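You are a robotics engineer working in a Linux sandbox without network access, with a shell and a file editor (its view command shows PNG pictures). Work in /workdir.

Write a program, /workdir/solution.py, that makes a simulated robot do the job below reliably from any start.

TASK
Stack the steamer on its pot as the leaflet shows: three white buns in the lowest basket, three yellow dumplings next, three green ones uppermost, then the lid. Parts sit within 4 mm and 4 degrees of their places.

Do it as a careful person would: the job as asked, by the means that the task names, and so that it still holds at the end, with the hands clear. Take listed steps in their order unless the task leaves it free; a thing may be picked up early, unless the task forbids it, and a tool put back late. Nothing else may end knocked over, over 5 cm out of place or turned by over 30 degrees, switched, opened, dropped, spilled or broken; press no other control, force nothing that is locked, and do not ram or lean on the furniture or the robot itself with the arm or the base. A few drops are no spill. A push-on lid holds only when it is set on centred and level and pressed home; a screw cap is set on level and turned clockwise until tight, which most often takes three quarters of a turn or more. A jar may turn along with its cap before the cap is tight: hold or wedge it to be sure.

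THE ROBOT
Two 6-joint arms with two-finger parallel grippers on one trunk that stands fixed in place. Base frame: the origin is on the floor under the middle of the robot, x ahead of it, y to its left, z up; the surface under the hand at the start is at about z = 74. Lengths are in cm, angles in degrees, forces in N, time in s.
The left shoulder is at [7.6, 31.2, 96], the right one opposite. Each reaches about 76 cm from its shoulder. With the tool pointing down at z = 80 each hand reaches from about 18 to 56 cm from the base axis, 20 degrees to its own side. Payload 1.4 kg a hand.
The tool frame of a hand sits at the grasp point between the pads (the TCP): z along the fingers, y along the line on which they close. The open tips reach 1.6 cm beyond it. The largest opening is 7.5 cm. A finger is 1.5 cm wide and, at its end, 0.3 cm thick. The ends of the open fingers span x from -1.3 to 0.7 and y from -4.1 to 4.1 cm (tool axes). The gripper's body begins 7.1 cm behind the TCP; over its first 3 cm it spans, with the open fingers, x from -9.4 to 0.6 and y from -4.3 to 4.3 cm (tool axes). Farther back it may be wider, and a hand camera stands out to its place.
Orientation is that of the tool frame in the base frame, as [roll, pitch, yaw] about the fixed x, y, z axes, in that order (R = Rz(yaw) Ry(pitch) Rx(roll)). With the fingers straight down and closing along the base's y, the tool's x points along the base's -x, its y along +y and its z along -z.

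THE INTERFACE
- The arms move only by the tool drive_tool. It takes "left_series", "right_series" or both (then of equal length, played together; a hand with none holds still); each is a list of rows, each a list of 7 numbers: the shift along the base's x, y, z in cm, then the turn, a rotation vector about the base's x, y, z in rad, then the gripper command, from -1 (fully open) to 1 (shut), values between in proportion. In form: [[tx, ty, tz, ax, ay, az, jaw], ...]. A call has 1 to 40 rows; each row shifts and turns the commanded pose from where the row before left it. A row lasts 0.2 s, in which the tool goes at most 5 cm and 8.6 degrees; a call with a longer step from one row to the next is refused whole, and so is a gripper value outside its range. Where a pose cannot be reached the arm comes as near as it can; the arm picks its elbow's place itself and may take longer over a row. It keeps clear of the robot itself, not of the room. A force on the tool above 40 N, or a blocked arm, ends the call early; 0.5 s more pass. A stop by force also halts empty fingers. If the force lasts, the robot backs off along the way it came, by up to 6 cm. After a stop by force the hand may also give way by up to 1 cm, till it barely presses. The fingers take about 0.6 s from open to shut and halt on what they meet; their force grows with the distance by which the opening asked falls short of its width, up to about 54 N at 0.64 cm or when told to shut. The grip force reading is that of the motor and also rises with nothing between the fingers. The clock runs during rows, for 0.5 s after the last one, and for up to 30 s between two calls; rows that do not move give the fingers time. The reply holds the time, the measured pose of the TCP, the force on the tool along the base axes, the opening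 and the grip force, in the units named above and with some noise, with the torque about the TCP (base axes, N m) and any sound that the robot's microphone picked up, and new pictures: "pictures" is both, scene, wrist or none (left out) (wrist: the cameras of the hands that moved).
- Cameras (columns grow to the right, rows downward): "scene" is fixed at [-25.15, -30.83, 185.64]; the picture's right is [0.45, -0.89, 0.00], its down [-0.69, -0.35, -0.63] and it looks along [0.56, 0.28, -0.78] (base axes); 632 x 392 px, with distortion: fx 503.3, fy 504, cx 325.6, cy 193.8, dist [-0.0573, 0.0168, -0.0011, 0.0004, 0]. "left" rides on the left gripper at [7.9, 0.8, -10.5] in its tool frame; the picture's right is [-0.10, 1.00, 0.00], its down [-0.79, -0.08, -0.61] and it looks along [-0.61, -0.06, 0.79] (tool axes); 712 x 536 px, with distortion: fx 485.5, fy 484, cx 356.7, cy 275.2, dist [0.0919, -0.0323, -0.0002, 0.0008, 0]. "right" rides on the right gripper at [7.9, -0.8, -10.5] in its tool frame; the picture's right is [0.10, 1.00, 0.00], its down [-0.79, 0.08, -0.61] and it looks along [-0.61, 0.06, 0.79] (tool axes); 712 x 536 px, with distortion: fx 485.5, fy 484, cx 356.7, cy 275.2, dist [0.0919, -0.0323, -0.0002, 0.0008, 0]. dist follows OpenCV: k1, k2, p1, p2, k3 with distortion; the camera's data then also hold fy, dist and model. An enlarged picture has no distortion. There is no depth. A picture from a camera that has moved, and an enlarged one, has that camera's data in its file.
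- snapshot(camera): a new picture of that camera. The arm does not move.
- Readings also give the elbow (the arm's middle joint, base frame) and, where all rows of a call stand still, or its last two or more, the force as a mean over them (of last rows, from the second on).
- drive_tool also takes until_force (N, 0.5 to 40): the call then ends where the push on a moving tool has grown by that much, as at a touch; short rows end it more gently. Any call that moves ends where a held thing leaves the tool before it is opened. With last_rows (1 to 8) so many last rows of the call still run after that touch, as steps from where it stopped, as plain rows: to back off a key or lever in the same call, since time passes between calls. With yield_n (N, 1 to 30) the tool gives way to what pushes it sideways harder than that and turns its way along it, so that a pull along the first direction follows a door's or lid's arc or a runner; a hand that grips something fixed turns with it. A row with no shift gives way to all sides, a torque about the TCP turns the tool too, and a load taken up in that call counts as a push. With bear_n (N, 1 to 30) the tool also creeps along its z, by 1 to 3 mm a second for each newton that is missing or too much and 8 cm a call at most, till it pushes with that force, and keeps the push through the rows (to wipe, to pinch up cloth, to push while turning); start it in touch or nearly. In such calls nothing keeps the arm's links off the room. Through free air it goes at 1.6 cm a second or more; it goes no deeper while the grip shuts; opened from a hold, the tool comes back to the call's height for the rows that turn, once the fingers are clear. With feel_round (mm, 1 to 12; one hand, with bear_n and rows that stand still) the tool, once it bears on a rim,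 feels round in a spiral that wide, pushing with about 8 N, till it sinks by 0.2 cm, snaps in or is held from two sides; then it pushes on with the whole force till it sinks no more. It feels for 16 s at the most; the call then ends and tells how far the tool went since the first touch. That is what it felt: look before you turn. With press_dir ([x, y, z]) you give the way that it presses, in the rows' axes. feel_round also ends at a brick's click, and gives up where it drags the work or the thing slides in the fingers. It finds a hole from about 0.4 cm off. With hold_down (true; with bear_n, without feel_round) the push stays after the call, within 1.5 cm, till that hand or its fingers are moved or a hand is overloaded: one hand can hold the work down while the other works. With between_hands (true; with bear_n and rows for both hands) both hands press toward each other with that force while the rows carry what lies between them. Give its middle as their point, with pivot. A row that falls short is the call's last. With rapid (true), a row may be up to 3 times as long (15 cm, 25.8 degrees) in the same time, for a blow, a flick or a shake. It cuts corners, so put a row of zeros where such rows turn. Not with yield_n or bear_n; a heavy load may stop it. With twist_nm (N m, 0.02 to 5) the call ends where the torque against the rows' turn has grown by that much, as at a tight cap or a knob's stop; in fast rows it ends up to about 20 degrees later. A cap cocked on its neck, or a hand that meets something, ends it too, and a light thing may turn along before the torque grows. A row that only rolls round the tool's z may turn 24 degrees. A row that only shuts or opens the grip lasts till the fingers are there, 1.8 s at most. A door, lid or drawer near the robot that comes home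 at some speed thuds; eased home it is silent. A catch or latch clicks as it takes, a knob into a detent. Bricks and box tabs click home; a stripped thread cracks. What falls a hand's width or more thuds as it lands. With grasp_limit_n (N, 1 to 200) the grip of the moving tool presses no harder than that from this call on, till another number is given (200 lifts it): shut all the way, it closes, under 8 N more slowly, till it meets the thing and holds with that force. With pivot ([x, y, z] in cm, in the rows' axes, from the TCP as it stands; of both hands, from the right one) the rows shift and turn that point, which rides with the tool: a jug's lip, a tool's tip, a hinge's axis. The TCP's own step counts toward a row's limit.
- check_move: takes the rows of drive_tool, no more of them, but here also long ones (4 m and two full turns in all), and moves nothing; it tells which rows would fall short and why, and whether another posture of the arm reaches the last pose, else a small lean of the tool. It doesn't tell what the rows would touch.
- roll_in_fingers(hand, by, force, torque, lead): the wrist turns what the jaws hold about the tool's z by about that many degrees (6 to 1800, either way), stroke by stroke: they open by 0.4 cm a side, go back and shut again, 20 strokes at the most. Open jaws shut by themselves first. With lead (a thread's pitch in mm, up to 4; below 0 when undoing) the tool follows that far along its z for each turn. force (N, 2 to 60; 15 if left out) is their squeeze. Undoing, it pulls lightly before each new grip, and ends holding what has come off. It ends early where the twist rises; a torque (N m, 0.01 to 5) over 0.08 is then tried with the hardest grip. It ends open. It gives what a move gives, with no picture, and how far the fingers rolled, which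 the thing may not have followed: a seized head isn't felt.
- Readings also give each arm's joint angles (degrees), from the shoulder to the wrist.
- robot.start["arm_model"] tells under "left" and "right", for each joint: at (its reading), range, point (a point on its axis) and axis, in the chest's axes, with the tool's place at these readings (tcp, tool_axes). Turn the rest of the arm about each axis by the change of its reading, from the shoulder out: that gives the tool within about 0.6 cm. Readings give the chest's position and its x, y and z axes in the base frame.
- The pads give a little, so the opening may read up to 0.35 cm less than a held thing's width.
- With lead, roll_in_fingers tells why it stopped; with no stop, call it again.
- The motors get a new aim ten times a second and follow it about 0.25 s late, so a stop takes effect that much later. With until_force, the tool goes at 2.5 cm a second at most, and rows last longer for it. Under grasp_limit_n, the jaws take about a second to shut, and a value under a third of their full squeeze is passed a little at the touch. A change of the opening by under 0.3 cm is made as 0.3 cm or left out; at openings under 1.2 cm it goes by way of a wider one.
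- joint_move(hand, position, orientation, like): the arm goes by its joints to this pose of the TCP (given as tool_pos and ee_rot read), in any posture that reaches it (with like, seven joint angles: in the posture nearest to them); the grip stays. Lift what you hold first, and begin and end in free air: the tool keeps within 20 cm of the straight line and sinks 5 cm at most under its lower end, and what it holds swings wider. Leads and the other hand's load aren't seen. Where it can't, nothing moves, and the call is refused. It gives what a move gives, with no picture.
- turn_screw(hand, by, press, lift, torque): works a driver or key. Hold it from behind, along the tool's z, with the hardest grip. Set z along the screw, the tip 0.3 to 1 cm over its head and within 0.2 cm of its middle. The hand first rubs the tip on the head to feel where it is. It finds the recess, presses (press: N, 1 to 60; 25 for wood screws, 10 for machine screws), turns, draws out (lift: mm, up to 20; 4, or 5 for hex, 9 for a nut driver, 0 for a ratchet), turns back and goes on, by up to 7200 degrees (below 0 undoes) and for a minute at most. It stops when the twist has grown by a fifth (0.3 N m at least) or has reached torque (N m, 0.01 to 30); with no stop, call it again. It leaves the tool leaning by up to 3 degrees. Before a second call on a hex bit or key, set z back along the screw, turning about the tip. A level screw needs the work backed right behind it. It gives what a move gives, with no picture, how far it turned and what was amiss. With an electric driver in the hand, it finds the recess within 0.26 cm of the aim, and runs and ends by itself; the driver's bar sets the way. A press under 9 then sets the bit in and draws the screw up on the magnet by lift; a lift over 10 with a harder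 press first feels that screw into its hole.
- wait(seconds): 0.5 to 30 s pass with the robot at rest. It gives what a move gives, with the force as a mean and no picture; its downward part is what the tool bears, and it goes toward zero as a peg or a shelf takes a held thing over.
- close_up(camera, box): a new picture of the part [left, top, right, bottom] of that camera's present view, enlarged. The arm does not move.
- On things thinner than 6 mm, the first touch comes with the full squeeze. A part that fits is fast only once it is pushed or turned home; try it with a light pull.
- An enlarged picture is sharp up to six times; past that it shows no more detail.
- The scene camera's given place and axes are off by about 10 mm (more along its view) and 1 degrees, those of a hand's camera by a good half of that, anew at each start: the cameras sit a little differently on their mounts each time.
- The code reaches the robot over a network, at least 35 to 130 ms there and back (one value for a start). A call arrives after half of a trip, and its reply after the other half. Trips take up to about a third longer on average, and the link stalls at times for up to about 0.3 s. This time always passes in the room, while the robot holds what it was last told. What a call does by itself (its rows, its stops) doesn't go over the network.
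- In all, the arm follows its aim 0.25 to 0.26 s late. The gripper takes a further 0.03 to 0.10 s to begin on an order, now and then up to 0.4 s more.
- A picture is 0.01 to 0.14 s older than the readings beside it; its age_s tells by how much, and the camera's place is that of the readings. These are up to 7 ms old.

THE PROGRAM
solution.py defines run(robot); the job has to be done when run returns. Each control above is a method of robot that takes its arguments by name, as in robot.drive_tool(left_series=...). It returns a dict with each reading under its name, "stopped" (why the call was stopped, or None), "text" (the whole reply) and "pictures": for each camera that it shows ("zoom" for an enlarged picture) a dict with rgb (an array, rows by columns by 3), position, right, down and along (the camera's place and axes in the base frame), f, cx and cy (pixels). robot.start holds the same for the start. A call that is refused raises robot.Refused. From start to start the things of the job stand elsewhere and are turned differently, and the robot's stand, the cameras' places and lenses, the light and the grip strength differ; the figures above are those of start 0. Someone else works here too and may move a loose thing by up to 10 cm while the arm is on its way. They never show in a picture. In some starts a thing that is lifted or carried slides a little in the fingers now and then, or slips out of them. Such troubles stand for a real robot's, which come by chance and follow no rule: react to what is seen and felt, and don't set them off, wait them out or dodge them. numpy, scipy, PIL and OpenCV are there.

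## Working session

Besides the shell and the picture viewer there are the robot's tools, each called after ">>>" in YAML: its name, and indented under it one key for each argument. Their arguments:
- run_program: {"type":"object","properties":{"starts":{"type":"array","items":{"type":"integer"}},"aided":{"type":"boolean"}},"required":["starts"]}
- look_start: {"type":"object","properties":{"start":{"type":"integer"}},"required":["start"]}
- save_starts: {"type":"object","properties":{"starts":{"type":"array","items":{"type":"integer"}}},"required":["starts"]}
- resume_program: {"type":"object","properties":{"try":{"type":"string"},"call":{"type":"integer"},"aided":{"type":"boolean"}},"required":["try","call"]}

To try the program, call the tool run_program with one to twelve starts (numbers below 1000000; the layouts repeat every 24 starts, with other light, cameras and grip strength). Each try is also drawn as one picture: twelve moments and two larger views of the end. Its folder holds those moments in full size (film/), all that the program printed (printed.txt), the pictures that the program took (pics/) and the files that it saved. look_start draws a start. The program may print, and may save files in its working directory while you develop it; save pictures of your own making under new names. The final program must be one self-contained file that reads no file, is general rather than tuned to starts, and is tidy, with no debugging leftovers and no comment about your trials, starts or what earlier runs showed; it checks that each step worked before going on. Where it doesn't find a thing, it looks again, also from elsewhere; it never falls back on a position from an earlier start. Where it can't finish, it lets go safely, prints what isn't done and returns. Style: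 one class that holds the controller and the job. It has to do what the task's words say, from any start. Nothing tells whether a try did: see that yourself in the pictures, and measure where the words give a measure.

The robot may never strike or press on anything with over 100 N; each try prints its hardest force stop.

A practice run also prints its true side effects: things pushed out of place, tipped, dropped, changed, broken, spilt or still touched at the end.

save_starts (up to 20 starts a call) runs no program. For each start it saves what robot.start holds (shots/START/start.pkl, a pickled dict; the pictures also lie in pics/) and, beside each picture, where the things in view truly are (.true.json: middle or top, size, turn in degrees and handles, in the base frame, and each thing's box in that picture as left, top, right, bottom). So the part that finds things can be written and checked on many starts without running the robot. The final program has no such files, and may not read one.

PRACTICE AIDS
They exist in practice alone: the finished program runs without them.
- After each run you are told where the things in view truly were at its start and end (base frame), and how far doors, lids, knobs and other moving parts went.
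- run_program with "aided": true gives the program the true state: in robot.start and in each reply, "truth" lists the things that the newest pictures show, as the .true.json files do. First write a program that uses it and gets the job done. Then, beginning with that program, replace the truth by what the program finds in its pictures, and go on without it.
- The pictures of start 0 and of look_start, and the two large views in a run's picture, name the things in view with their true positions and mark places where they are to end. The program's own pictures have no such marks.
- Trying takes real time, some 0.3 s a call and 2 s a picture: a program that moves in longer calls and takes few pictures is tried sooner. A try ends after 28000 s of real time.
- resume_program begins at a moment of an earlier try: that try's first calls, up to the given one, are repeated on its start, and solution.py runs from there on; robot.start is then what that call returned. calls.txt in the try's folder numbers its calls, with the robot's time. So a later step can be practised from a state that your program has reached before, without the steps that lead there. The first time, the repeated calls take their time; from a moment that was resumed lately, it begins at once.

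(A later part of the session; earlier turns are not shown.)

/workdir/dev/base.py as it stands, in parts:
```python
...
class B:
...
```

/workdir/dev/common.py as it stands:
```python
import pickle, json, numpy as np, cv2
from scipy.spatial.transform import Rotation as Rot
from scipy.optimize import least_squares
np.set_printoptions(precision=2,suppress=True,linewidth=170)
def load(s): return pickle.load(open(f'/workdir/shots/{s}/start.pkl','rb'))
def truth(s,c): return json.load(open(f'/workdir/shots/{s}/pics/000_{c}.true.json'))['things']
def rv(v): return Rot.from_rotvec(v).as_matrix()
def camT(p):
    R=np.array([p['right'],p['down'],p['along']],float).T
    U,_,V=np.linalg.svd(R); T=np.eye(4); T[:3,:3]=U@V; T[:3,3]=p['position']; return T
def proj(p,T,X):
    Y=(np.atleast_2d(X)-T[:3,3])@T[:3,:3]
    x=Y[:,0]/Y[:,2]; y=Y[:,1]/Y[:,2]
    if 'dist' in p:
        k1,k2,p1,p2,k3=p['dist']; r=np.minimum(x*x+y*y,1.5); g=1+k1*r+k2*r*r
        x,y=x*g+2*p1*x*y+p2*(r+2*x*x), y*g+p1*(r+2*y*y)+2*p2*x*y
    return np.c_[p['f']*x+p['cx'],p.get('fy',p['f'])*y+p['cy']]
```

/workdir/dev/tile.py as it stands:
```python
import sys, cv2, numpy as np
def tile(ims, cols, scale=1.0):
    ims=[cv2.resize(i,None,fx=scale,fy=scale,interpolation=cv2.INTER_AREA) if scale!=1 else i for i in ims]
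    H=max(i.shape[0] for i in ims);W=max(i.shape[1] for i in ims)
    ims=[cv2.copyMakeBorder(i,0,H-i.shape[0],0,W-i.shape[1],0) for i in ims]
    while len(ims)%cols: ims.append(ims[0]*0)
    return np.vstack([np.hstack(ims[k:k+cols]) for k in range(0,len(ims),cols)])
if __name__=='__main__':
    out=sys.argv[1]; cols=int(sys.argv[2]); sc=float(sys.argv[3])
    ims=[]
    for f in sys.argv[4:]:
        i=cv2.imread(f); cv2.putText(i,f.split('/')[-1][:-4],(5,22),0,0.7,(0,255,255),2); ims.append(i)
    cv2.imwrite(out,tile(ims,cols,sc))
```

View /workdir/dev/t.png

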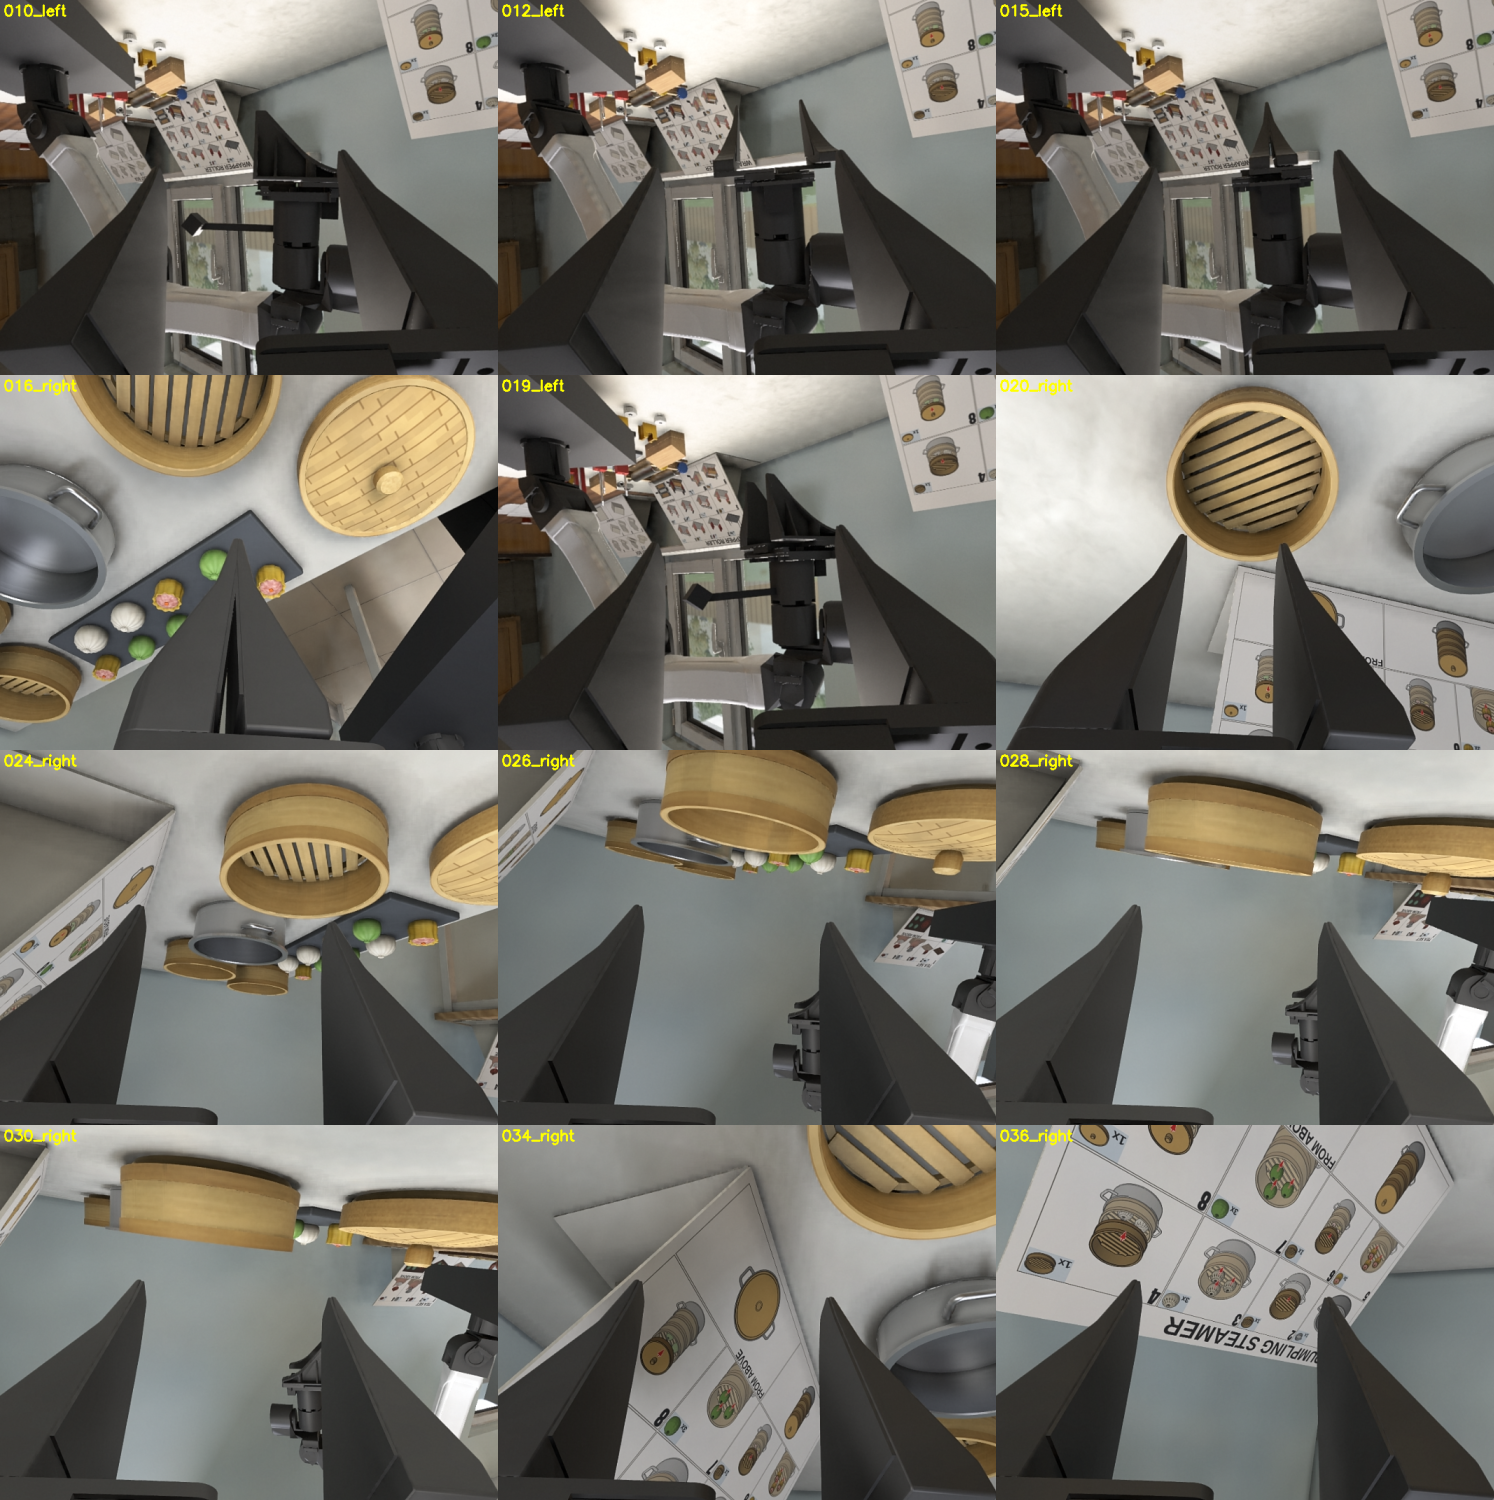

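```bash
cd /workdir/dev; cat >> common.py <<'E'
def tf(R=np.eye(3),p=(0,0,0)):
    T=np.eye(4);T[:3,:3]=R;T[:3,3]=p;return T
def readT(st,h): return tf(Rot.from_euler('xyz',st[h+'_ee_rot'],degrees=True).as_matrix(),st[h+'_tool_pos'])
def readq(st,h):
    q=np.array(st[h+'_joint angles'])[[0,1,3,4,5,6]]; q[4]-=90
    if h=='left': q*=[-1,1,1,1,-1,-1]
    return q
def fk(h,q):
    q=np.radians(q)
    T=tf(rv([0,0,q[0]]),[6,30 if h=='left' else -30,96])@tf(rv([0,q[1],0]),[2,0,0])@tf(rv([0,q[2],0]),[0,0,26.4])@tf(rv([0,q[3],0]),[-6,0,24.5])@tf(rv([q[4],0,0]),[0,0,7.41])@tf(rv([0,0,q[5]]))@tf(p=[4.4,0,16.62])
    return T
def dT(A,B): return np.r_[A[:3,3]-B[:3,3],np.degrees(Rot.from_matrix(A[:3,:3]@B[:3,:3].T).as_rotvec())]
E
cat > e2.py <<'E'
from common import *
d=pickle.load(open('/workdir/runs/004_start9/log.pkl','rb'))
for l in d['log']:
    h=l['cam'];st=l['state'];T=readT(st,h);q=readq(st,h);F=fk(h,q)
    C=camT(l['pic'])
    print(h,q,'read-fk',dT(T,F),'cam in read',(np.linalg.inv(T)@C)[:3,3],'cam in fk',(np.linalg.inv(F)@C)[:3,3], np.degrees(Rot.from_matrix((np.linalg.inv(F)@C)[:3,:3]).as_rotvec()))
for s in range(12):
    st=load(s)
    for h in ['left','right']:
        T=readT(st,h);q=readq(st,h);F=fk(h,q);C=camT(st['pictures'][h]);m=st['arm_model'][h]
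        q=readq({h+'_joint angles':m['at']},h);F=fk(h,q)
        print(s,h,'read-fk',dT(T,F),'cam in fk',(np.linalg.inv(F)@C)[:3,3],np.degrees(Rot.from_matrix((np.linalg.inv(F)@C)[:3,:3]).as_rotvec()))
E
python3 e2.py; cd ..; python3 dev/tile.py dev/t.png 2 1 runs/004_start9/pics/039_right.png runs/004_start9/pics/04[0-3]_zoom.png
```

```text
left [-8.  13.  75.2 79.1 52.7 74.3] read-fk [-0.01  0.    0.02 -0.04  0.03  0.04] cam in read [  7.95   0.87 -10.38] cam in fk [  7.94   0.85 -10.39] [-28.46 -31.54  91.73]
left [-8.  13.  75.1 79.5 52.9 74.7] read-fk [-0.01  0.01  0.    0.    0.03  0.02] cam in read [  7.93   0.88 -10.38] cam in fk [  7.93   0.87 -10.39] [-28.49 -31.39  91.73]
left [-8.  13.  75.1 79.5 52.9 74.7] read-fk [ 0.   -0.01  0.02  0.   -0.03  0.  ] cam in read [  7.94   0.88 -10.37] cam in fk [  7.91   0.89 -10.38] [-28.49 -31.42  91.76]
right [ 28.3  33.   59.1  87.4  -2.6 -60.6] read-fk [-0.01  0.02  0.02  0.09 -0.04  0.01] cam in read [  7.97  -0.79 -10.51] cam in fk [  7.97  -0.76 -10.52] [-30.58 -27.78  81.08]
left [-8.1 13.1 75.  79.5 52.9 74.7] read-fk [ 0.   -0.01  0.07 -0.09 -0.09 -0.02] cam in read [  7.94   0.88 -10.4 ] cam in fk [  7.89   0.89 -10.41] [-28.54 -31.42  91.81]
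right [20.6 32.5 59.8 87.3  2.3 59.3] read-fk [-0.02  0.    0.03  0.01 -0.03 -0.01] cam in read [  7.84  -0.81 -10.49] cam in fk [  7.86  -0.82 -10.51] [-30.58 -27.73  81.07]
right [-13.4  17.8  98.7  52.  -30.9 -69.5] read-fk [-0.03  0.03  0.   -0.01  0.12 -0.04] cam in read [  7.99  -0.9  -10.45] cam in fk [  7.96  -0.85 -10.46] [-30.77 -27.56  80.86]
right [ -29.8   25.6  105.8   62.1  -55.4 -107.5] read-fk [-0.    0.03 -0.01  0.03 -0.03  0.08] cam in read [  7.88  -0.87 -10.47] cam in fk [  7.88  -0.87 -10.44] [-30.93 -27.7   80.59]
right [ -31.4   35.9  106.3   60.3  -59.5 -114.6] read-fk [ 0.02 -0.   -0.01 -0.04 -0.05 -0.02] cam in read [  7.95  -0.85 -10.53] cam in fk [  7.95  -0.86 -10.53] [-30.55 -27.73  80.95]
right [ -31.7   35.8  110.2   60.   -59.6 -116.5] read-fk [ 0.02  0.02  0.03  0.   -0.01  0.1 ] cam in read [  7.93  -0.82 -10.54] cam in fk [  7.9   -0.85 -10.53] [-30.52 -27.58  80.97]
right [10.5 64.4 18.6 86.   4.9 -7.7] read-fk [ 0.01 -0.03  0.03  0.05 -0.04  0.01] cam in read [  7.94  -0.81 -10.63] cam in fk [  7.95  -0.85 -10.65] [-30.56 -27.92  81.18]
right [17.4 31.7 68.6 36.4 18.8 13.9] read-fk [-0.01 -0.05 -0.01  0.01  0.03 -0.1 ] cam in read [  7.89  -0.82 -10.46] cam in fk [  7.9   -0.85 -10.46] [-30.47 -27.86  81.1 ]
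right [27.5 52.7 22.5 56.7 50.7 34.1] read-fk [ 0.02 -0.05 -0.04  0.01  0.07  0.01] cam in read [  8.01  -1.01 -10.49] cam in fk [  8.02  -1.05 -10.45] [-29.94 -27.83  80.51]
0 left read-fk [ 0.01  0.01 -0.01  0.02 -0.04  0.  ] cam in fk [  7.76   0.73 -10.42] [-28.4  -31.4   91.78]
0 right read-fk [ 0.01 -0.01  0.01  0.02 -0.03 -0.02] cam in fk [  7.92  -0.84 -10.48] [-30.53 -27.75  81.15]
1 left read-fk [-0.01  0.02 -0.01 -0.04  0.03  0.01] cam in fk [  8.06   0.87 -10.41] [-28.38 -31.37  91.73]
1 right read-fk [ 0.02  0.01 -0.02 -0.03  0.02  0.01] cam in fk [  7.93  -0.69 -10.48] [-30.54 -27.71  81.08]
2 left read-fk [ 0.03 -0.01  0.01 -0.04 -0.03  0.02] cam in fk [  8.11   0.73 -10.42] [-28.44 -31.4   91.75]
2 right read-fk [-0.01 -0.   -0.02 -0.02  0.02 -0.03] cam in fk [  8.    -0.71 -10.49] [-30.55 -27.75  81.11]
3 left read-fk [-0.02  0.01  0.01 -0.   -0.04 -0.01] cam in fk [  7.88   0.91 -10.4 ] [-28.43 -31.35  91.74]
3 right read-fk [ 0.02 -0.01  0.   -0.03  0.01  0.01] cam in fk [  7.88  -0.75 -10.48] [-30.53 -27.7   81.07]
4 left read-fk [-0.01 -0.    0.   -0.05  0.04  0.01] cam in fk [  7.94   0.91 -10.45] [-28.48 -31.45  91.89]
4 right read-fk [ 0.02  0.01  0.    0.01  0.04 -0.  ] cam in fk [  7.87  -0.77 -10.48] [-30.57 -27.83  81.23]
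5 left read-fk [-0.    0.01  0.02 -0.04 -0.   -0.03] cam in fk [  7.98   0.66 -10.42] [-28.37 -31.43  91.75]
5 right read-fk [ 0.01  0.01 -0.    0.01 -0.03 -0.01] cam in fk [  7.98  -0.8  -10.47] [-30.5  -27.76  81.09]
6 left read-fk [-0.02  0.02  0.02  0.05 -0.    0.01] cam in fk [  7.83   0.64 -10.43] [-28.38 -31.35  91.7 ]
6 right read-fk [-0.   -0.01 -0.02  0.03 -0.04  0.04] cam in fk [  7.95  -0.83 -10.49] [-30.49 -27.7   81.05]
7 left read-fk [-0.01 -0.    0.    0.04 -0.04  0.05] cam in fk [  7.84   0.86 -10.42] [-28.49 -31.33  91.79]
7 right read-fk [ 0.    0.   -0.01  0.03 -0.02 -0.04] cam in fk [  7.87  -0.79 -10.48] [-30.61 -27.69  81.11]
8 left read-fk [0.   0.   0.   0.05 0.05 0.03] cam in fk [  7.88   0.65 -10.41] [-28.58 -31.27  91.77]
8 right read-fk [-0.    0.02  0.01  0.01  0.03  0.03] cam in fk [  7.94  -0.83 -10.48] [-30.73 -27.64  81.08]
9 left read-fk [ 0.01  0.   -0.02  0.04 -0.01 -0.05] cam in fk [  7.8    0.73 -10.41] [-28.41 -31.38  91.75]
9 right read-fk [ 0.01 -0.   -0.01 -0.02 -0.04 -0.04] cam in fk [  7.89  -0.81 -10.49] [-30.53 -27.71  81.08]
10 left read-fk [-0.   -0.02  0.01  0.    0.03 -0.02] cam in fk [  7.75   0.74 -10.41] [-28.42 -31.4   91.79]
10 right read-fk [ 0.03 -0.01  0.02 -0.05  0.04  0.02] cam in fk [  7.91  -0.83 -10.49] [-30.53 -27.76  81.12]
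11 left read-fk [ 0.01  0.01 -0.03 -0.05 -0.03 -0.05] cam in fk [  8.01   0.66 -10.43] [-28.4  -31.41  91.69]
11 right read-fk [ 0.01 -0.   -0.   -0.02  0.03  0.05] cam in fk [  7.97  -0.77 -10.49] [-30.48 -27.73  81.02]
```

View /workdir/dev/t.png

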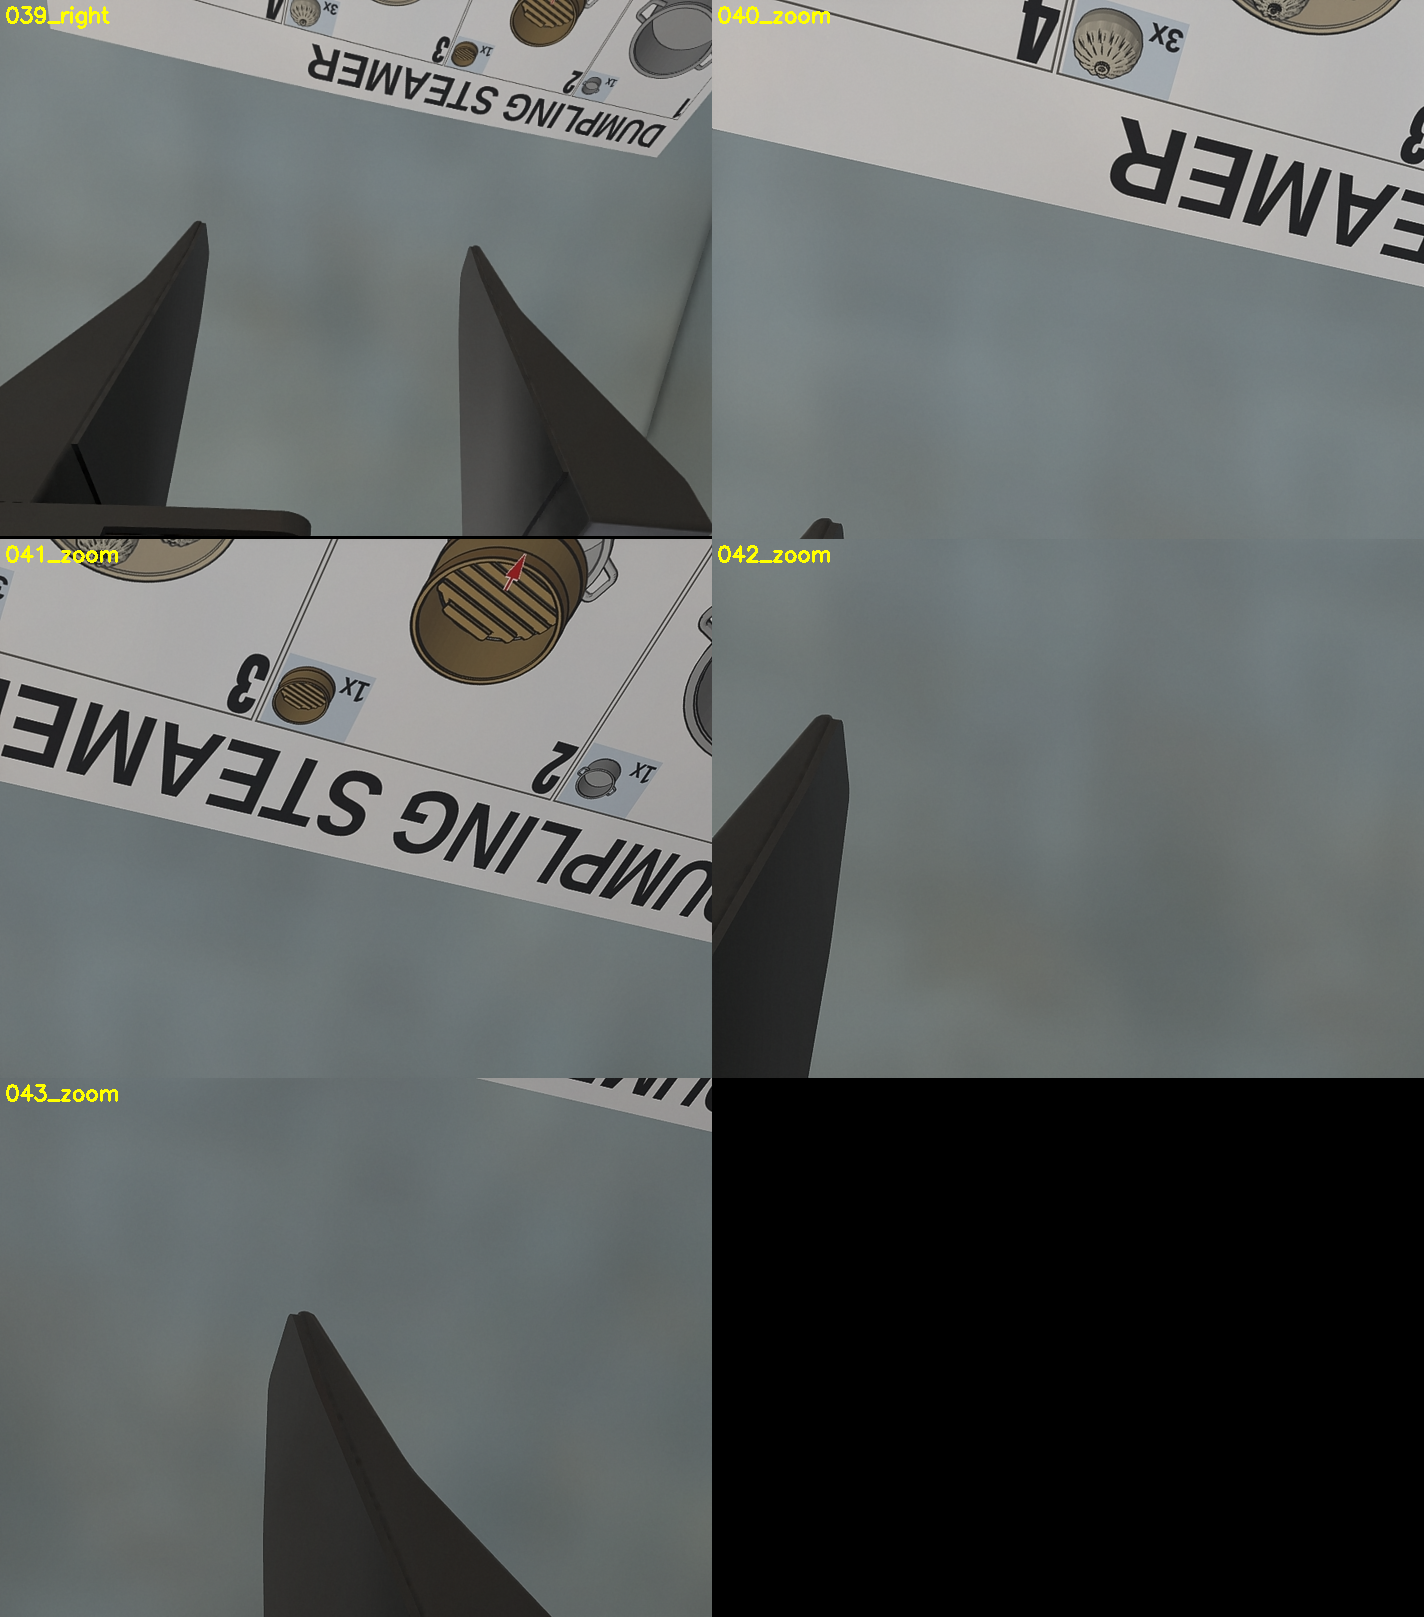

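```bash
cd /workdir; python3 - <<'E'
import pickle
d=pickle.load(open('/workdir/runs/004_start9/log.pkl','rb'))
for l in d['log']:
    for t in l['state'].get('truth',[]):
        if 'leaflet' in t['name']: print(t)
E
grep -h -o '"name": "steamer leaflet[^}]*' shots/*/pics/*.true.json | head
cat > dev/base.py <<'E'
import numpy as np, pickle, time
from scipy.spatial.transform import Rotation as Rot
np.set_printoptions(precision=2,suppress=True,linewidth=170)
def rv(v): return Rot.from_rotvec(v).as_matrix()
def tf(R=np.eye(3),p=(0,0,0)):
    T=np.eye(4);T[:3,:3]=R;T[:3,3]=p;return T
def pose(p,head,tilt,roll=0):
    return tf(rv([0,0,np.radians(head)])@rv([0,-np.radians(tilt),0])@np.diag([-1.,1,-1])@rv([0,0,np.radians(roll)]),p)
def fk(h,q):
    q=np.radians(q)
    return tf(rv([0,0,q[0]]),[6,30 if h=='left' else -30,96])@tf(rv([0,q[1],0]),[2,0,0])@tf(rv([0,q[2],0]),[0,0,26.4])@tf(rv([0,q[3],0]),[-6,0,24.5])@tf(rv([q[4],0,0]),[0,0,7.41])@tf(rv([0,0,q[5]]))@tf(p=[4.4,0,16.62])
L1,L2=26.4,np.hypot(6,24.5); A2=np.arctan2(6,24.5)
def ik(hand,T):
    y0=30 if hand=='left' else -30
    R=T[:3,:3]; W=T[:3,3]-4.4*R[:,0]-16.62*R[:,2]
    q1=np.arctan2(W[1]-y0,W[0]-6)
    e=np.array([np.cos(q1),np.sin(q1),0]); n=np.array([-np.sin(q1),np.cos(q1),0])
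    z=R[:,2]; a=np.arctan2(z@e,z[2]); q5=-np.arcsin(z@n)
    r=np.hypot(W[0]-6,W[1]-y0)-2-7.41*np.sin(a); h=W[2]-96-7.41*np.cos(a)
    d=np.hypot(r,h)
    c=np.clip((d*d-L1*L1-L2*L2)/(2*L1*L2),-1,1); b=np.arccos(c)
    q2=np.arctan2(r,h)-np.arctan2(L2*np.sin(b),L1+L2*np.cos(b)); q3=b+A2
    a=a%(2*np.pi); q4=a-q2-q3
    x0=e*np.cos(a)-np.array([0,0,1.])*np.sin(a)
    q6=np.arctan2(np.cross(x0,R[:,0])@z,x0@R[:,0])
    q=np.degrees([q1,q2,q3,q4,q5,q6])
    return q if d<51.1 and abs(q[3])<83 and abs(q[4])<80 and abs(q[5])<113 and q[2]<165 and -80<q[1]<112 else None
def mount(h):
    s=1 if h=='left' else -1
    R=np.array([[-.1*s,1,0],[-.79,-.08*s,-.61],[-.61,-.06*s,.79]]).T
    U,_,V=np.linalg.svd(R); return tf(U@V,[7.9,.8*s,-10.45])
def dT(A,B): return np.r_[A[:3,3]-B[:3,3],np.degrees(Rot.from_matrix(A[:3,:3]@B[:3,:3].T).as_rotvec())]
class B:
    def __init__(s,robot):
        s.r=robot; s.last=robot.start; s.log=[]; s.jaw={'left':-1,'right':-1}; s.mv=[]
        s.cmd={h:s.q(h) for h in ('left','right')}
    def read(s,h):
        return tf(Rot.from_euler('xyz',s.last[h+'_ee_rot'],degrees=True).as_matrix(),s.last[h+'_tool_pos'])
    def q(s,h):
        q=np.array(s.last[h+'_joint angles'])[[0,1,3,4,5,6]]; q[4]-=90
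        if h=='left': q*=[-1,1,1,1,-1,-1]
        return q
    def go(s,h,q,jaw=None,step=3.,turn=6.,still=1,tag='',**kw):
        if q.shape==(4,4): q=ik(h,q)
        if jaw is not None: s.jaw[h]=jaw
        q0=s.cmd[h]
        for n in range(1,40):
            P=[fk(h,q0+(q-q0)*i/n) for i in range(n+1)]
            D=np.array([dT(b,a) for a,b in zip(P,P[1:])])
            if np.linalg.norm(D[:,:3],axis=1).max()<step and np.linalg.norm(D[:,3:],axis=1).max()<turn: break
        rows=[[*map(float,d[:3]),*map(float,np.radians(d[3:])),s.jaw[h]] for d in D]+[[0,0,0,0,0,0,s.jaw[h]]]*still
        r=s.r.drive_tool(**{h+'_series':rows},**kw); s.last={**s.last,**r}; s.cmd[h]=q.copy()
        M=s.read(h)
        s.mv.append(dict(h=h,q0=q0,q=q,state={k:v for k,v in r.items() if k not in('pictures','truth')},tag=tag))
        print(tag,h,'t',r['clock'],'q',q,'qerr',s.q(h)-q,'err',dT(M,fk(h,q))[:3],'F',r[h+'_wrist_force'],r['stopped'],'SHORT' if 'short by' in r['text'] else '')
        return r
    def shot(s,c,tag=''):
        r=s.r.snapshot(camera=c)
        s.log.append(dict(cam=c,tag=tag,pic=r['pictures'][c],state={k:v for k,v in s.last.items() if k not in('pictures','arm_model')},cmd=dict(s.cmd),truth=r.get('truth'),nmv=len(s.mv)))
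        return r
    def save(s):
        pickle.dump(dict(log=s.log,start=s.r.start,mv=s.mv),open('log.pkl','wb'))
E
cat dev/base.py - > solution.py <<'E'
def run(robot):
    b=B(robot); rng=np.random.default_rng(1)
    home={'left':pose([35,32,100],0,10),'right':pose([33,-28,100],0,10)}
    b.go('right',home['right']); b.go('left',home['left'])
    h='left'
    q=ik(h,pose([55,14,96],-20,42)); b.go(h,q)
    # small steps, joint by joint
    for j in range(6):
        for d in (.5,1,1.5,2,3,4,3,2,1,0,-1,-2,0):
            qq=q.copy();qq[j]+=d*(0.5 if j<3 else 1.5); b.go(h,qq,tag='j%d %.1f'%(j,d),still=2)
    for h in ('left','right'):
        n=0
        while n<24:
            p=rng.uniform([35,-5,90],[66,36,112]) if h=='left' else rng.uniform([35,-20,90],[56,10,112])
            T=pose(p,rng.uniform(-80,80),rng.uniform(0,45),rng.uniform(-90,90)*(n%2))
            q=ik(h,T)
            if q is None: continue
            C=T@mount(h); 
            if C[2,3]<92 or np.abs(q-b.cmd[h]).max()>110: continue
            X=np.array([[63.3,3.9,80],[74,38,80],[80,17,80],[48,-14,80],[28,-8,77],[42,9,77],[57,24,77]])
            Y=(X-C[:3,3])@C[:3,:3]; u=485*Y[:,0]/Y[:,2]+356; v=485*Y[:,1]/Y[:,2]+275
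            vis=(Y[:,2]>0)&(((abs(u-356)<330)&(v>40)&(v<220))|((abs(u-356)<110)&(v>40)&(v<440)))
            if vis.sum()<3 or not vis[0]: continue
            if min(fk(h,b.cmd[h]+(q-b.cmd[h])*k/10)[2,3] for k in range(10))<87: continue
            b.go(h,q,still=2); b.shot(h); n+=1
        b.go(h,home[h])
    b.go('left',pose([56,10,103],-45,40)); r=b.shot('left','leaflet')
    for y in (0,130):
        for x in (0,178,356,534):
            r=robot.close_up(camera='left',box=[x,y,x+178,y+134]); b.log.append(dict(cam='zoom',pic=r['pictures']['zoom']))
    b.save()
E
```

```text
{'name': 'steamer leaflet', 'centre': [79.5, -15.7, 87.3], 'size': [42.0, 19.3, 26.5], 'yaw': -136.0, 'tilt': 0, 'foot_top_z': [74.0, 100.5]}
{'name': 'steamer leaflet', 'centre': [79.5, -15.7, 87.3], 'size': [42.0, 19.3, 26.5], 'yaw': -136.0, 'tilt': 0, 'foot_top_z': [74.0, 100.5]}
{'name': 'steamer leaflet', 'centre': [79.5, -15.7, 87.3], 'size': [42.0, 19.3, 26.5], 'yaw': -136.0, 'tilt': 0, 'foot_top_z': [74.0, 100.5]}
{'name': 'steamer leaflet', 'centre': [79.5, -15.7, 87.3], 'size': [42.0, 19.3, 26.5], 'yaw': -136.0, 'tilt': 0, 'foot_top_z': [74.0, 100.5]}
{'name': 'steamer leaflet', 'centre': [79.5, -15.7, 87.3], 'size': [42.0, 19.3, 26.5], 'yaw': -136.0, 'tilt': 0, 'foot_top_z': [74.0, 100.5]}
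{'name': 'steamer leaflet', 'centre': [79.5, -15.7, 87.3], 'size': [42.0, 19.3, 26.5], 'yaw': -136.0, 'tilt': 0, 'foot_top_z': [74.0, 100.5]}
{'name': 'steamer leaflet', 'centre': [79.5, -15.7, 87.3], 'size': [42.0, 19.3, 26.5], 'yaw': -136.0, 'tilt': 0, 'foot_top_z': [74.0, 100.5]}
{'name': 'steamer leaflet', 'centre': [79.5, -15.7, 87.3], 'size': [42.0, 19.3, 26.5], 'yaw': -136.0, 'tilt': 0, 'foot_top_z': [74.0, 100.5]}
{'name': 'steamer leaflet', 'centre': [79.5, -15.7, 87.3], 'size': [42.0, 19.3, 26.5], 'yaw': -136.0, 'tilt': 0, 'foot_top_z': [74.0, 100.5]}
```

>>> run_program:
  starts: [9,3,14]
  aided: true

```text
start 9: the program ran to its end; ended at 249 s after 189 calls; force stops 0; side effects: none; picture: runs/005_start9/film.png
truly, at the start (base frame, cm): steamer pot middle [63.3, 3.9, 77.0], turned -135.0 degrees; steamer basket middle [73.0, 36.3, 76.9], turned -139.0 degrees; pork bun middle [60.7, 22.9, 76.9], turned -96.0 degrees; pork bun middle [41.7, 13.0, 76.9], turned 104.0 degrees; pork bun middle [54.8, 17.2, 76.9], turned -16.0 degrees; steamer basket middle [79.4, 18.2, 76.9], turned -115.0 degrees; shumai dumpling middle [35.8, 7.3, 76.8], turned -176.0 degrees; shumai dumpling middle [59.3, 30.2, 76.8], turned -136.0 degrees; shumai dumpling middle [49.0, 11.5, 76.8], turned 64.0 degrees; steamer basket middle [47.3, -15.7, 76.9], turned -97.0 degrees; cabbage dumpling middle [53.4, 24.5, 76.8], turned -56.0 degrees; cabbage dumpling middle [43.1, 5.7, 76.8], turned 144.0 degrees; cabbage dumpling middle [47.5, 18.8, 76.8], turned 24.0 degrees; steamer lid middle [27.7, -9.3, 76.9], turned -133.0 degrees; dumpling board middle [49.7, 16.5, 74.6], turned -136.0 degrees
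truly, at the end (base frame, cm): steamer pot middle [63.3, 3.9, 77.0], turned -135.0 degrees; steamer basket middle [73.0, 36.3, 76.9], turned -139.0 degrees; pork bun middle [60.7, 22.9, 76.9], turned -96.0 degrees; pork bun middle [41.7, 13.0, 76.9], turned 104.0 degrees; pork bun middle [54.8, 17.2, 76.9], turned -16.0 degrees; steamer basket middle [79.4, 18.2, 76.9], turned -115.0 degrees; shumai dumpling middle [35.8, 7.3, 76.8], turned -176.0 degrees; shumai dumpling middle [59.3, 30.2, 76.8], turned -136.0 degrees; shumai dumpling middle [49.0, 11.5, 76.8], turned 64.0 degrees; steamer basket middle [47.3, -15.7, 76.9], turned -97.0 degrees; cabbage dumpling middle [53.4, 24.5, 76.8], turned -56.0 degrees; cabbage dumpling middle [43.1, 5.7, 76.8], turned 144.0 degrees; cabbage dumpling middle [47.5, 18.8, 76.8], turned 24.0 degrees; steamer lid middle [27.7, -9.3, 76.9], turned -133.0 degrees; dumpling board middle [49.7, 16.5, 74.6], turned -136.0 degrees; bearing block middle [16.3, -53.0, 75.6], turned -135.0 degrees
[-0.34  0.77  1.82 -1.24 -0.75 -0.98] err [ 0.27 -0.   -1.33] F [3.8, 0.7, -0.6] None 
 right t 202.8 q [25.58 17.51 71.54 62.48 -4.02 -7.37] qerr [ 0.42  1.39 -0.94  1.22 -0.98  0.57] err [-0.32  0.54 -0.63] F [8.8, 4.7, 4.6] None 
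 right t 205.0 q [ 15.49  24.29  92.    41.48 -30.2   -7.15] qerr [ 0.61 -0.89 -0.6   0.72  1.4   0.35] err [0.02 0.1  0.73] F [-0.6, 1.1, 0.9] None 
 right t 207.3 q [ 35.58  -0.22 130.02   7.51   7.27   7.81] qerr [-0.28  1.02 -0.92  1.39 -0.87 -0.71] err [-0.08 -0.04 -0.4 ] F [6.3, 3.1, 0.2] None 
 right t 210.4 q [ 47.77   3.85 108.35  45.84  39.3  -17.03] qerr [-0.47 -1.25  1.45 -0.94 -1.4   0.83] err [-0.26 -0.21 -0.3 ] F [-1.9, -5.5, -2.2] None 
 right t 213.3 q [43.78 22.18 92.11 39.6  11.58 22.27] qerr [ 0.62 -1.28  1.09  1.1   0.72 -0.97] err [-0.81 -0.54  0.21] F [-5.6, -6.1, -1.6] None 
 right t 216.5 q [ 33.85  11.53 114.1   14.14 -20.79  58.16] qerr [ 0.35  1.27 -0.5   0.96  0.99 -0.96] err [-0.07 -0.07 -0.99] F [6.6, 4.5, 0.0] None 
 right t 220.0 q [ 24.75  17.83  80.24  52.95 -11.48 -19.77] qerr [ 0.65 -1.53  1.46 -0.95 -0.52  0.97] err [-0.59  0.5   0.37] F [-8.6, -2.2, -4.1] None 
 right t 223.5 q [ 20.91  22.62 104.81  10.01 -16.19 -80.32] qerr [ 0.79 -1.32 -0.61  0.69  1.09  1.22] err [-0.06  0.36  1.26] F [0.5, 1.4, 3.9] None 
 right t 227.0 q [27.47 18.21 96.06 31.25 -5.37 -7.76] qerr [-0.37  1.79  1.44 -1.05 -0.63 -0.84] err [-0.23 -0.3  -2.02] F [1.2, -0.8, -4.5] None 
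 right t 229.5 q [43.13 15.86 76.67 51.41 17.36 41.58] qerr [-0.43  1.64  0.73 -1.01 -0.76 -0.98] err [ 0.38  0.1  -1.56] F [2.7, 0.3, -1.6] None 
 right t 232.5 q [ 27.14  46.31  45.34  66.05  -6.8  -16.1 ] qerr [ 0.26 -1.41  1.26 -0.95  1.    0.8 ] err [-0.02 -0.03  0.59] F [-11.5, -5.6, -4.4] None 
 right t 235.4 q [ 32.35  29.23  68.59  44.25  12.19 -55.83] qerr [-0.55  1.57 -0.09  0.75 -0.99  0.73] err [-0.   -0.21 -1.63] F [11.2, 6.1, 3.7] None 
 right t 238.6 q [46.84 24.61 74.05 51.2   7.7  12.99] qerr [-0.34  1.79 -0.75 -0.9   0.7  -0.99] err [ 0.93  0.13 -0.78] F [7.8, 6.7, 2.8] None 
 right t 241.3 q [ 27.71  21.66  79.47  53.43   3.64 -47.55] qerr [ 0.29  1.34 -0.47 -0.73  0.66  1.05] err [ 0.39  0.33 -0.61] F [7.2, 4.5, 0.8] None 
 right t 244.9 q [ 4.02  0.2  98.95 70.88  0.7   3.96] qerr [ 0.98  0.9  -0.85 -0.28  0.8  -0.56] err [ 0.54  0.21 -0.03] F [6.8, 1.3, 2.6] None 
 left t 247.9 q [-18.3   39.89  44.82  58.43  16.78  21.07] qerr [ 0.1  -0.99 -0.22  1.47 -1.08 -1.17] err [-0.48  0.51  0.62] F [-13.4, 4.1, -6.3] None

start 3: the program ran to its end; ended at 246 s after 189 calls; force stops 0; side effects: none; picture: runs/005_start3/film.png
truly, at the start (base frame, cm): steamer pot middle [63.3, 3.9, 77.0], turned -135.0 degrees; steamer basket middle [75.1, 40.1, 76.9], turned -137.0 degrees; pork bun middle [61.9, 22.7, 76.9], turned -95.0 degrees; pork bun middle [43.0, 12.6, 76.9], turned 105.0 degrees; pork bun middle [56.1, 16.9, 76.9], turned -15.0 degrees; steamer basket middle [79.0, 20.0, 76.9], turned -138.0 degrees; shumai dumpling middle [37.2, 6.8, 76.8], turned -175.0 degrees; shumai dumpling middle [60.4, 30.0, 76.8], turned -135.0 degrees; shumai dumpling middle [50.3, 11.1, 76.8], turned 65.0 degrees; steamer basket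 middle [46.4, -16.3, 76.9], turned -82.0 degrees; cabbage dumpling middle [54.6, 24.2, 76.8], turned -55.0 degrees; cabbage dumpling middle [44.5, 5.3, 76.8], turned 145.0 degrees; cabbage dumpling middle [48.8, 18.4, 76.8], turned 25.0 degrees; steamer lid middle [26.2, -9.6, 76.9], turned -131.0 degrees; dumpling board middle [51.0, 16.2, 74.6], turned -135.0 degrees; knurled nut middle [15.7, -44.0, 74.7], turned -135.0 degrees
truly, at the end (base frame, cm): steamer pot middle [63.3, 3.9, 77.0], turned -135.0 degrees; steamer basket middle [75.1, 40.1, 76.9], turned -137.0 degrees; pork bun middle [61.9, 22.7, 76.9], turned -95.0 degrees; pork bun middle [43.0, 12.6, 76.9], turned 105.0 degrees; pork bun middle [56.1, 16.9, 76.9], turned -15.0 degrees; steamer basket middle [79.0, 20.0, 76.9], turned -138.0 degrees; shumai dumpling middle [37.2, 6.8, 76.8], turned -175.0 degrees; shumai dumpling middle [60.4, 30.0, 76.8], turned -135.0 degrees; shumai dumpling middle [50.3, 11.1, 76.8], turned 65.0 degrees; steamer basket middle [46.4, -16.3, 76.9], turned -82.0 degrees; cabbage dumpling middle [54.6, 24.2, 76.8], turned -55.0 degrees; cabbage dumpling middle [44.5, 5.3, 76.8], turned 145.0 degrees; cabbage dumpling middle [48.8, 18.4, 76.8], turned 25.0 degrees; steamer lid middle [26.2, -9.6, 76.9], turned -131.0 degrees; dumpling board middle [51.0, 16.2, 74.6], turned -135.0 degrees; steamer leaflet middle [84.7, -14.2, 87.3], turned -125.0 degrees
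rr [-0.14  2.17  0.02 -0.44 -0.55 -0.88] err [ 0.46  0.24 -1.54] F [1.1, -0.9, -2.6] None 
 right t 199.7 q [25.58 17.51 71.54 62.48 -4.02 -7.37] qerr [ 0.32  1.59 -0.84  0.92 -0.38  0.77] err [-0.08  0.36 -0.77] F [7.7, 4.8, 5.9] None 
 right t 201.8 q [ 15.49  24.29  92.    41.48 -30.2   -7.15] qerr [ 0.11 -0.99 -0.3   0.72  0.9   0.25] err [ 0.01 -0.14  0.71] F [2.4, 1.6, 3.0] None 
 right t 204.3 q [ 35.58  -0.22 130.02   7.51   7.27   7.81] qerr [-0.48  1.42 -1.22  1.39 -0.87 -0.41] err [ 0.11 -0.01 -0.44] F [5.1, 2.8, -0.1] None 
 right t 207.4 q [ 47.77   3.85 108.35  45.84  39.3  -17.03] qerr [-0.17 -0.65  1.15 -0.84 -1.1   0.73] err [-0.22 -0.02 -0.37] F [-3.3, -6.6, -3.1] None 
 right t 210.3 q [43.78 22.18 92.11 39.6  11.58 22.27] qerr [ 0.52 -0.58  0.89  1.3   0.72 -0.47] err [-0.78 -0.52 -0.14] F [-7.5, -5.8, -2.5] None 
 right t 213.4 q [ 33.85  11.53 114.1   14.14 -20.79  58.16] qerr [ 0.25  1.67 -1.1   1.16  0.69 -0.86] err [ 0.08  0.02 -0.91] F [6.9, 5.4, 0.2] None 
 right t 216.9 q [ 24.75  17.83  80.24  52.95 -11.48 -19.77] qerr [ 0.25 -1.23  1.36 -1.05 -0.62  0.87] err [-0.36  0.3   0.26] F [-9.1, -2.7, -5.7] None 
 right t 220.2 q [ 20.91  22.62 104.81  10.01 -16.19 -80.32] qerr [ 0.39 -1.02 -1.01  1.29  0.89  0.72] err [0.06 0.17 1.25] F [1.5, 0.5, 3.7] None 
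 right t 223.8 q [27.47 18.21 96.06 31.25 -5.37 -7.76] qerr [-0.17  1.49  1.44 -1.05 -0.53 -0.74] err [-0.29 -0.18 -1.77] F [0.5, -1.2, -5.9] None 
 right t 226.2 q [43.13 15.86 76.67 51.41 17.36 41.58] qerr [-0.23  1.54  0.83 -0.81 -0.96 -0.68] err [ 0.18  0.2  -1.56] F [0.7, -0.3, -4.5] None 
 right t 229.2 q [ 27.14  46.31  45.34  66.05  -6.8  -16.1 ] qerr [ 0.06 -1.61  1.76 -1.15  0.6   0.8 ] err [-0.07 -0.13  0.55] F [-13.6, -6.3, -5.9] None 
 right t 232.1 q [ 32.35  29.23  68.59  44.25  12.19 -55.83] qerr [-0.15  1.47 -0.49  0.95 -0.49  0.73] err [-0.04  0.   -1.23] F [9.2, 4.8, 3.3] None 
 right t 235.2 q [46.84 24.61 74.05 51.2   7.7  12.99] qerr [-0.14  2.19 -1.55 -0.5   0.7  -0.69] err [ 0.88  0.37 -0.69] F [7.7, 7.8, 2.8] None 
 right t 238.0 q [ 27.71  21.66  79.47  53.43   3.64 -47.55] qerr [ 0.19  1.74 -1.17 -0.83  0.56  0.95] err [ 0.75  0.41 -0.45] F [8.8, 4.2, 3.0] None 
 right t 241.5 q [ 4.02  0.2  98.95 70.88  0.7   3.96] qerr [ 0.38  0.8  -0.85 -0.88  0.6  -0.76] err [0.78 0.03 0.01] F [6.1, 0.9, 3.6] None 
 left t 244.6 q [-18.3   39.89  44.82  58.43  16.78  21.07] qerr [-0.3  -1.09  0.78  1.07 -1.08 -1.27] err [-0.7   0.21  0.25] F [-7.2, 2.6, -3.4] None

start 14: the program ran to its end; ended at 243 s after 189 calls; force stops 0; side effects: none; picture: runs/005_start14/film.png
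truly, at the start (base frame, cm): steamer pot middle [63.3, 3.9, 77.0], turned -135.0 degrees; steamer basket middle [72.8, 37.9, 76.9], turned -132.0 degrees; pork bun middle [60.3, 24.0, 76.9], turned -92.0 degrees; pork bun middle [42.0, 12.9, 76.9], turned 108.0 degrees; pork bun middle [54.8, 17.9, 76.9], turned -12.0 degrees; steamer basket middle [79.1, 17.2, 76.9], turned -127.0 degrees; shumai dumpling middle [36.5, 6.8, 76.8], turned -172.0 degrees; shumai dumpling middle [58.5, 31.2, 76.8], turned -132.0 degrees; shumai dumpling middle [49.4, 11.8, 76.8], turned 68.0 degrees; steamer basket middle [47.7, -14.4, 76.9], turned -88.0 degrees; cabbage dumpling middle [53.0, 25.1, 76.8], turned -52.0 degrees; cabbage dumpling middle [43.9, 5.7, 76.8], turned 148.0 degrees; cabbage dumpling middle [47.5, 19.0, 76.8], turned 28.0 degrees; steamer lid middle [30.4, -6.7, 76.9], turned -139.0 degrees; dumpling board middle [49.8, 17.0, 74.6], turned -132.0 degrees
truly, at the end (base frame, cm): steamer pot middle [63.3, 3.9, 77.0], turned -135.0 degrees; steamer basket middle [72.8, 37.9, 76.9], turned -132.0 degrees; pork bun middle [60.3, 24.0, 76.9], turned -92.0 degrees; pork bun middle [42.0, 12.9, 76.9], turned 108.0 degrees; pork bun middle [54.8, 17.9, 76.9], turned -12.0 degrees; steamer basket middle [79.1, 17.2, 76.9], turned -127.0 degrees; shumai dumpling middle [58.5, 31.2, 76.8], turned -132.0 degrees; shumai dumpling middle [49.4, 11.8, 76.8], turned 68.0 degrees; steamer basket middle [47.7, -14.4, 76.9], turned -88.0 degrees; cabbage dumpling middle [53.0, 25.1, 76.8], turned -52.0 degrees; cabbage dumpling middle [47.5, 19.0, 76.8], turned 28.0 degrees; steamer lid middle [30.4, -6.7, 76.9], turned -139.0 degrees; dumpling board middle [49.8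, 17.0, 74.6], turned -132.0 degrees; knurled nut middle [15.7, -44.0, 74.7], turned -135.0 degrees; knurled nut middle [20.5, -48.8, 74.7], turned -135.0 degrees; bearing block middle [16.3, -53.0, 75.6], turned -135.0 degrees
0.24  1.77 -0.08  0.16 -0.65 -0.78] err [ 0.27  0.11 -1.26] F [2.3, 1.7, -1.4] None 
 right t 198.0 q [25.58 17.51 71.54 62.48 -4.02 -7.37] qerr [ 0.22  1.39 -0.84  1.12 -0.78  0.77] err [-0.2   0.38 -0.59] F [8.4, 6.1, 5.2] None 
 right t 200.1 q [ 15.49  24.29  92.    41.48 -30.2   -7.15] qerr [ 0.31 -1.19 -0.8   1.02  1.2   0.45] err [ 0.06 -0.05  0.99] F [0.9, 0.9, 3.0] None 
 right t 202.4 q [ 35.58  -0.22 130.02   7.51   7.27   7.81] qerr [-0.28  1.02 -0.72  0.89 -0.97 -0.81] err [-0.04  0.02 -0.43] F [6.1, 3.9, -0.2] None 
 right t 205.5 q [ 47.77   3.85 108.35  45.84  39.3  -17.03] qerr [-0.37 -1.15  1.35 -0.84 -1.1   0.83] err [-0.27 -0.18 -0.26] F [-2.9, -6.4, -3.6] None 
 right t 208.3 q [43.78 22.18 92.11 39.6  11.58 22.27] qerr [ 0.42 -1.18  1.39  0.9   0.62 -0.97] err [-0.73 -0.7   0.  ] F [-6.8, -5.8, -1.7] None 
 right t 211.4 q [ 33.85  11.53 114.1   14.14 -20.79  58.16] qerr [ 0.45  1.37 -1.    1.16  1.19 -0.96] err [ 0.06  0.03 -0.85] F [7.3, 4.4, 0.5] None 
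 right t 215.0 q [ 24.75  17.83  80.24  52.95 -11.48 -19.77] qerr [ 0.45 -1.13  1.16 -0.35 -0.62  0.67] err [-0.6   0.35  0.19] F [-7.1, -1.8, -4.9] None 
 right t 218.3 q [ 20.91  22.62 104.81  10.01 -16.19 -80.32] qerr [ 0.39 -1.22 -1.11  1.49  0.89  0.92] err [0.07 0.14 1.39] F [0.9, 1.0, 3.6] None 
 right t 221.8 q [27.47 18.21 96.06 31.25 -5.37 -7.76] qerr [-0.37  1.49  1.34 -0.75 -0.73 -0.94] err [-0.31 -0.35 -1.77] F [0.7, -0.4, -4.6] None 
 right t 224.4 q [43.13 15.86 76.67 51.41 17.36 41.58] qerr [-0.43  1.04  1.23 -0.81 -1.06 -1.08] err [ 0.05 -0.06 -1.51] F [-0.3, -1.2, -4.8] None 
 right t 227.3 q [ 27.14  46.31  45.34  66.05  -6.8  -16.1 ] qerr [ 0.36 -1.81  2.26 -1.35  1.    0.9 ] err [-0.23  0.02  0.46] F [-13.1, -6.2, -5.2] None 
 right t 230.1 q [ 32.35  29.23  68.59  44.25  12.19 -55.83] qerr [-0.25  1.67 -1.09  1.35 -0.79  1.03] err [ 0.02  0.01 -1.13] F [10.1, 5.9, 4.1] None 
 right t 233.2 q [46.84 24.61 74.05 51.2   7.7  12.99] qerr [-0.24  2.09 -1.55  0.1   0.7  -0.79] err [ 0.73  0.16 -0.72] F [7.0, 6.5, 2.3] None 
 right t 235.8 q [ 27.71  21.66  79.47  53.43   3.64 -47.55] qerr [-0.21  1.44 -0.97 -0.73  0.46  0.75] err [ 0.66  0.11 -0.47] F [9.2, 5.8, 2.7] None 
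 right t 239.3 q [ 4.02  0.2  98.95 70.88  0.7   3.96] qerr [ 0.18  0.7  -0.95 -0.58  0.6  -1.06] err [ 0.67 -0.15  0.09] F [5.9, 1.7, 3.4] None 
 left t 242.3 q [-18.3   39.89  44.82  58.43  16.78  21.07] qerr [ 0.4  -2.19  3.28 -0.23 -0.78 -0.87] err [-0.72  0.77  0.01] F [-13.0, 3.5, -5.5] None
```

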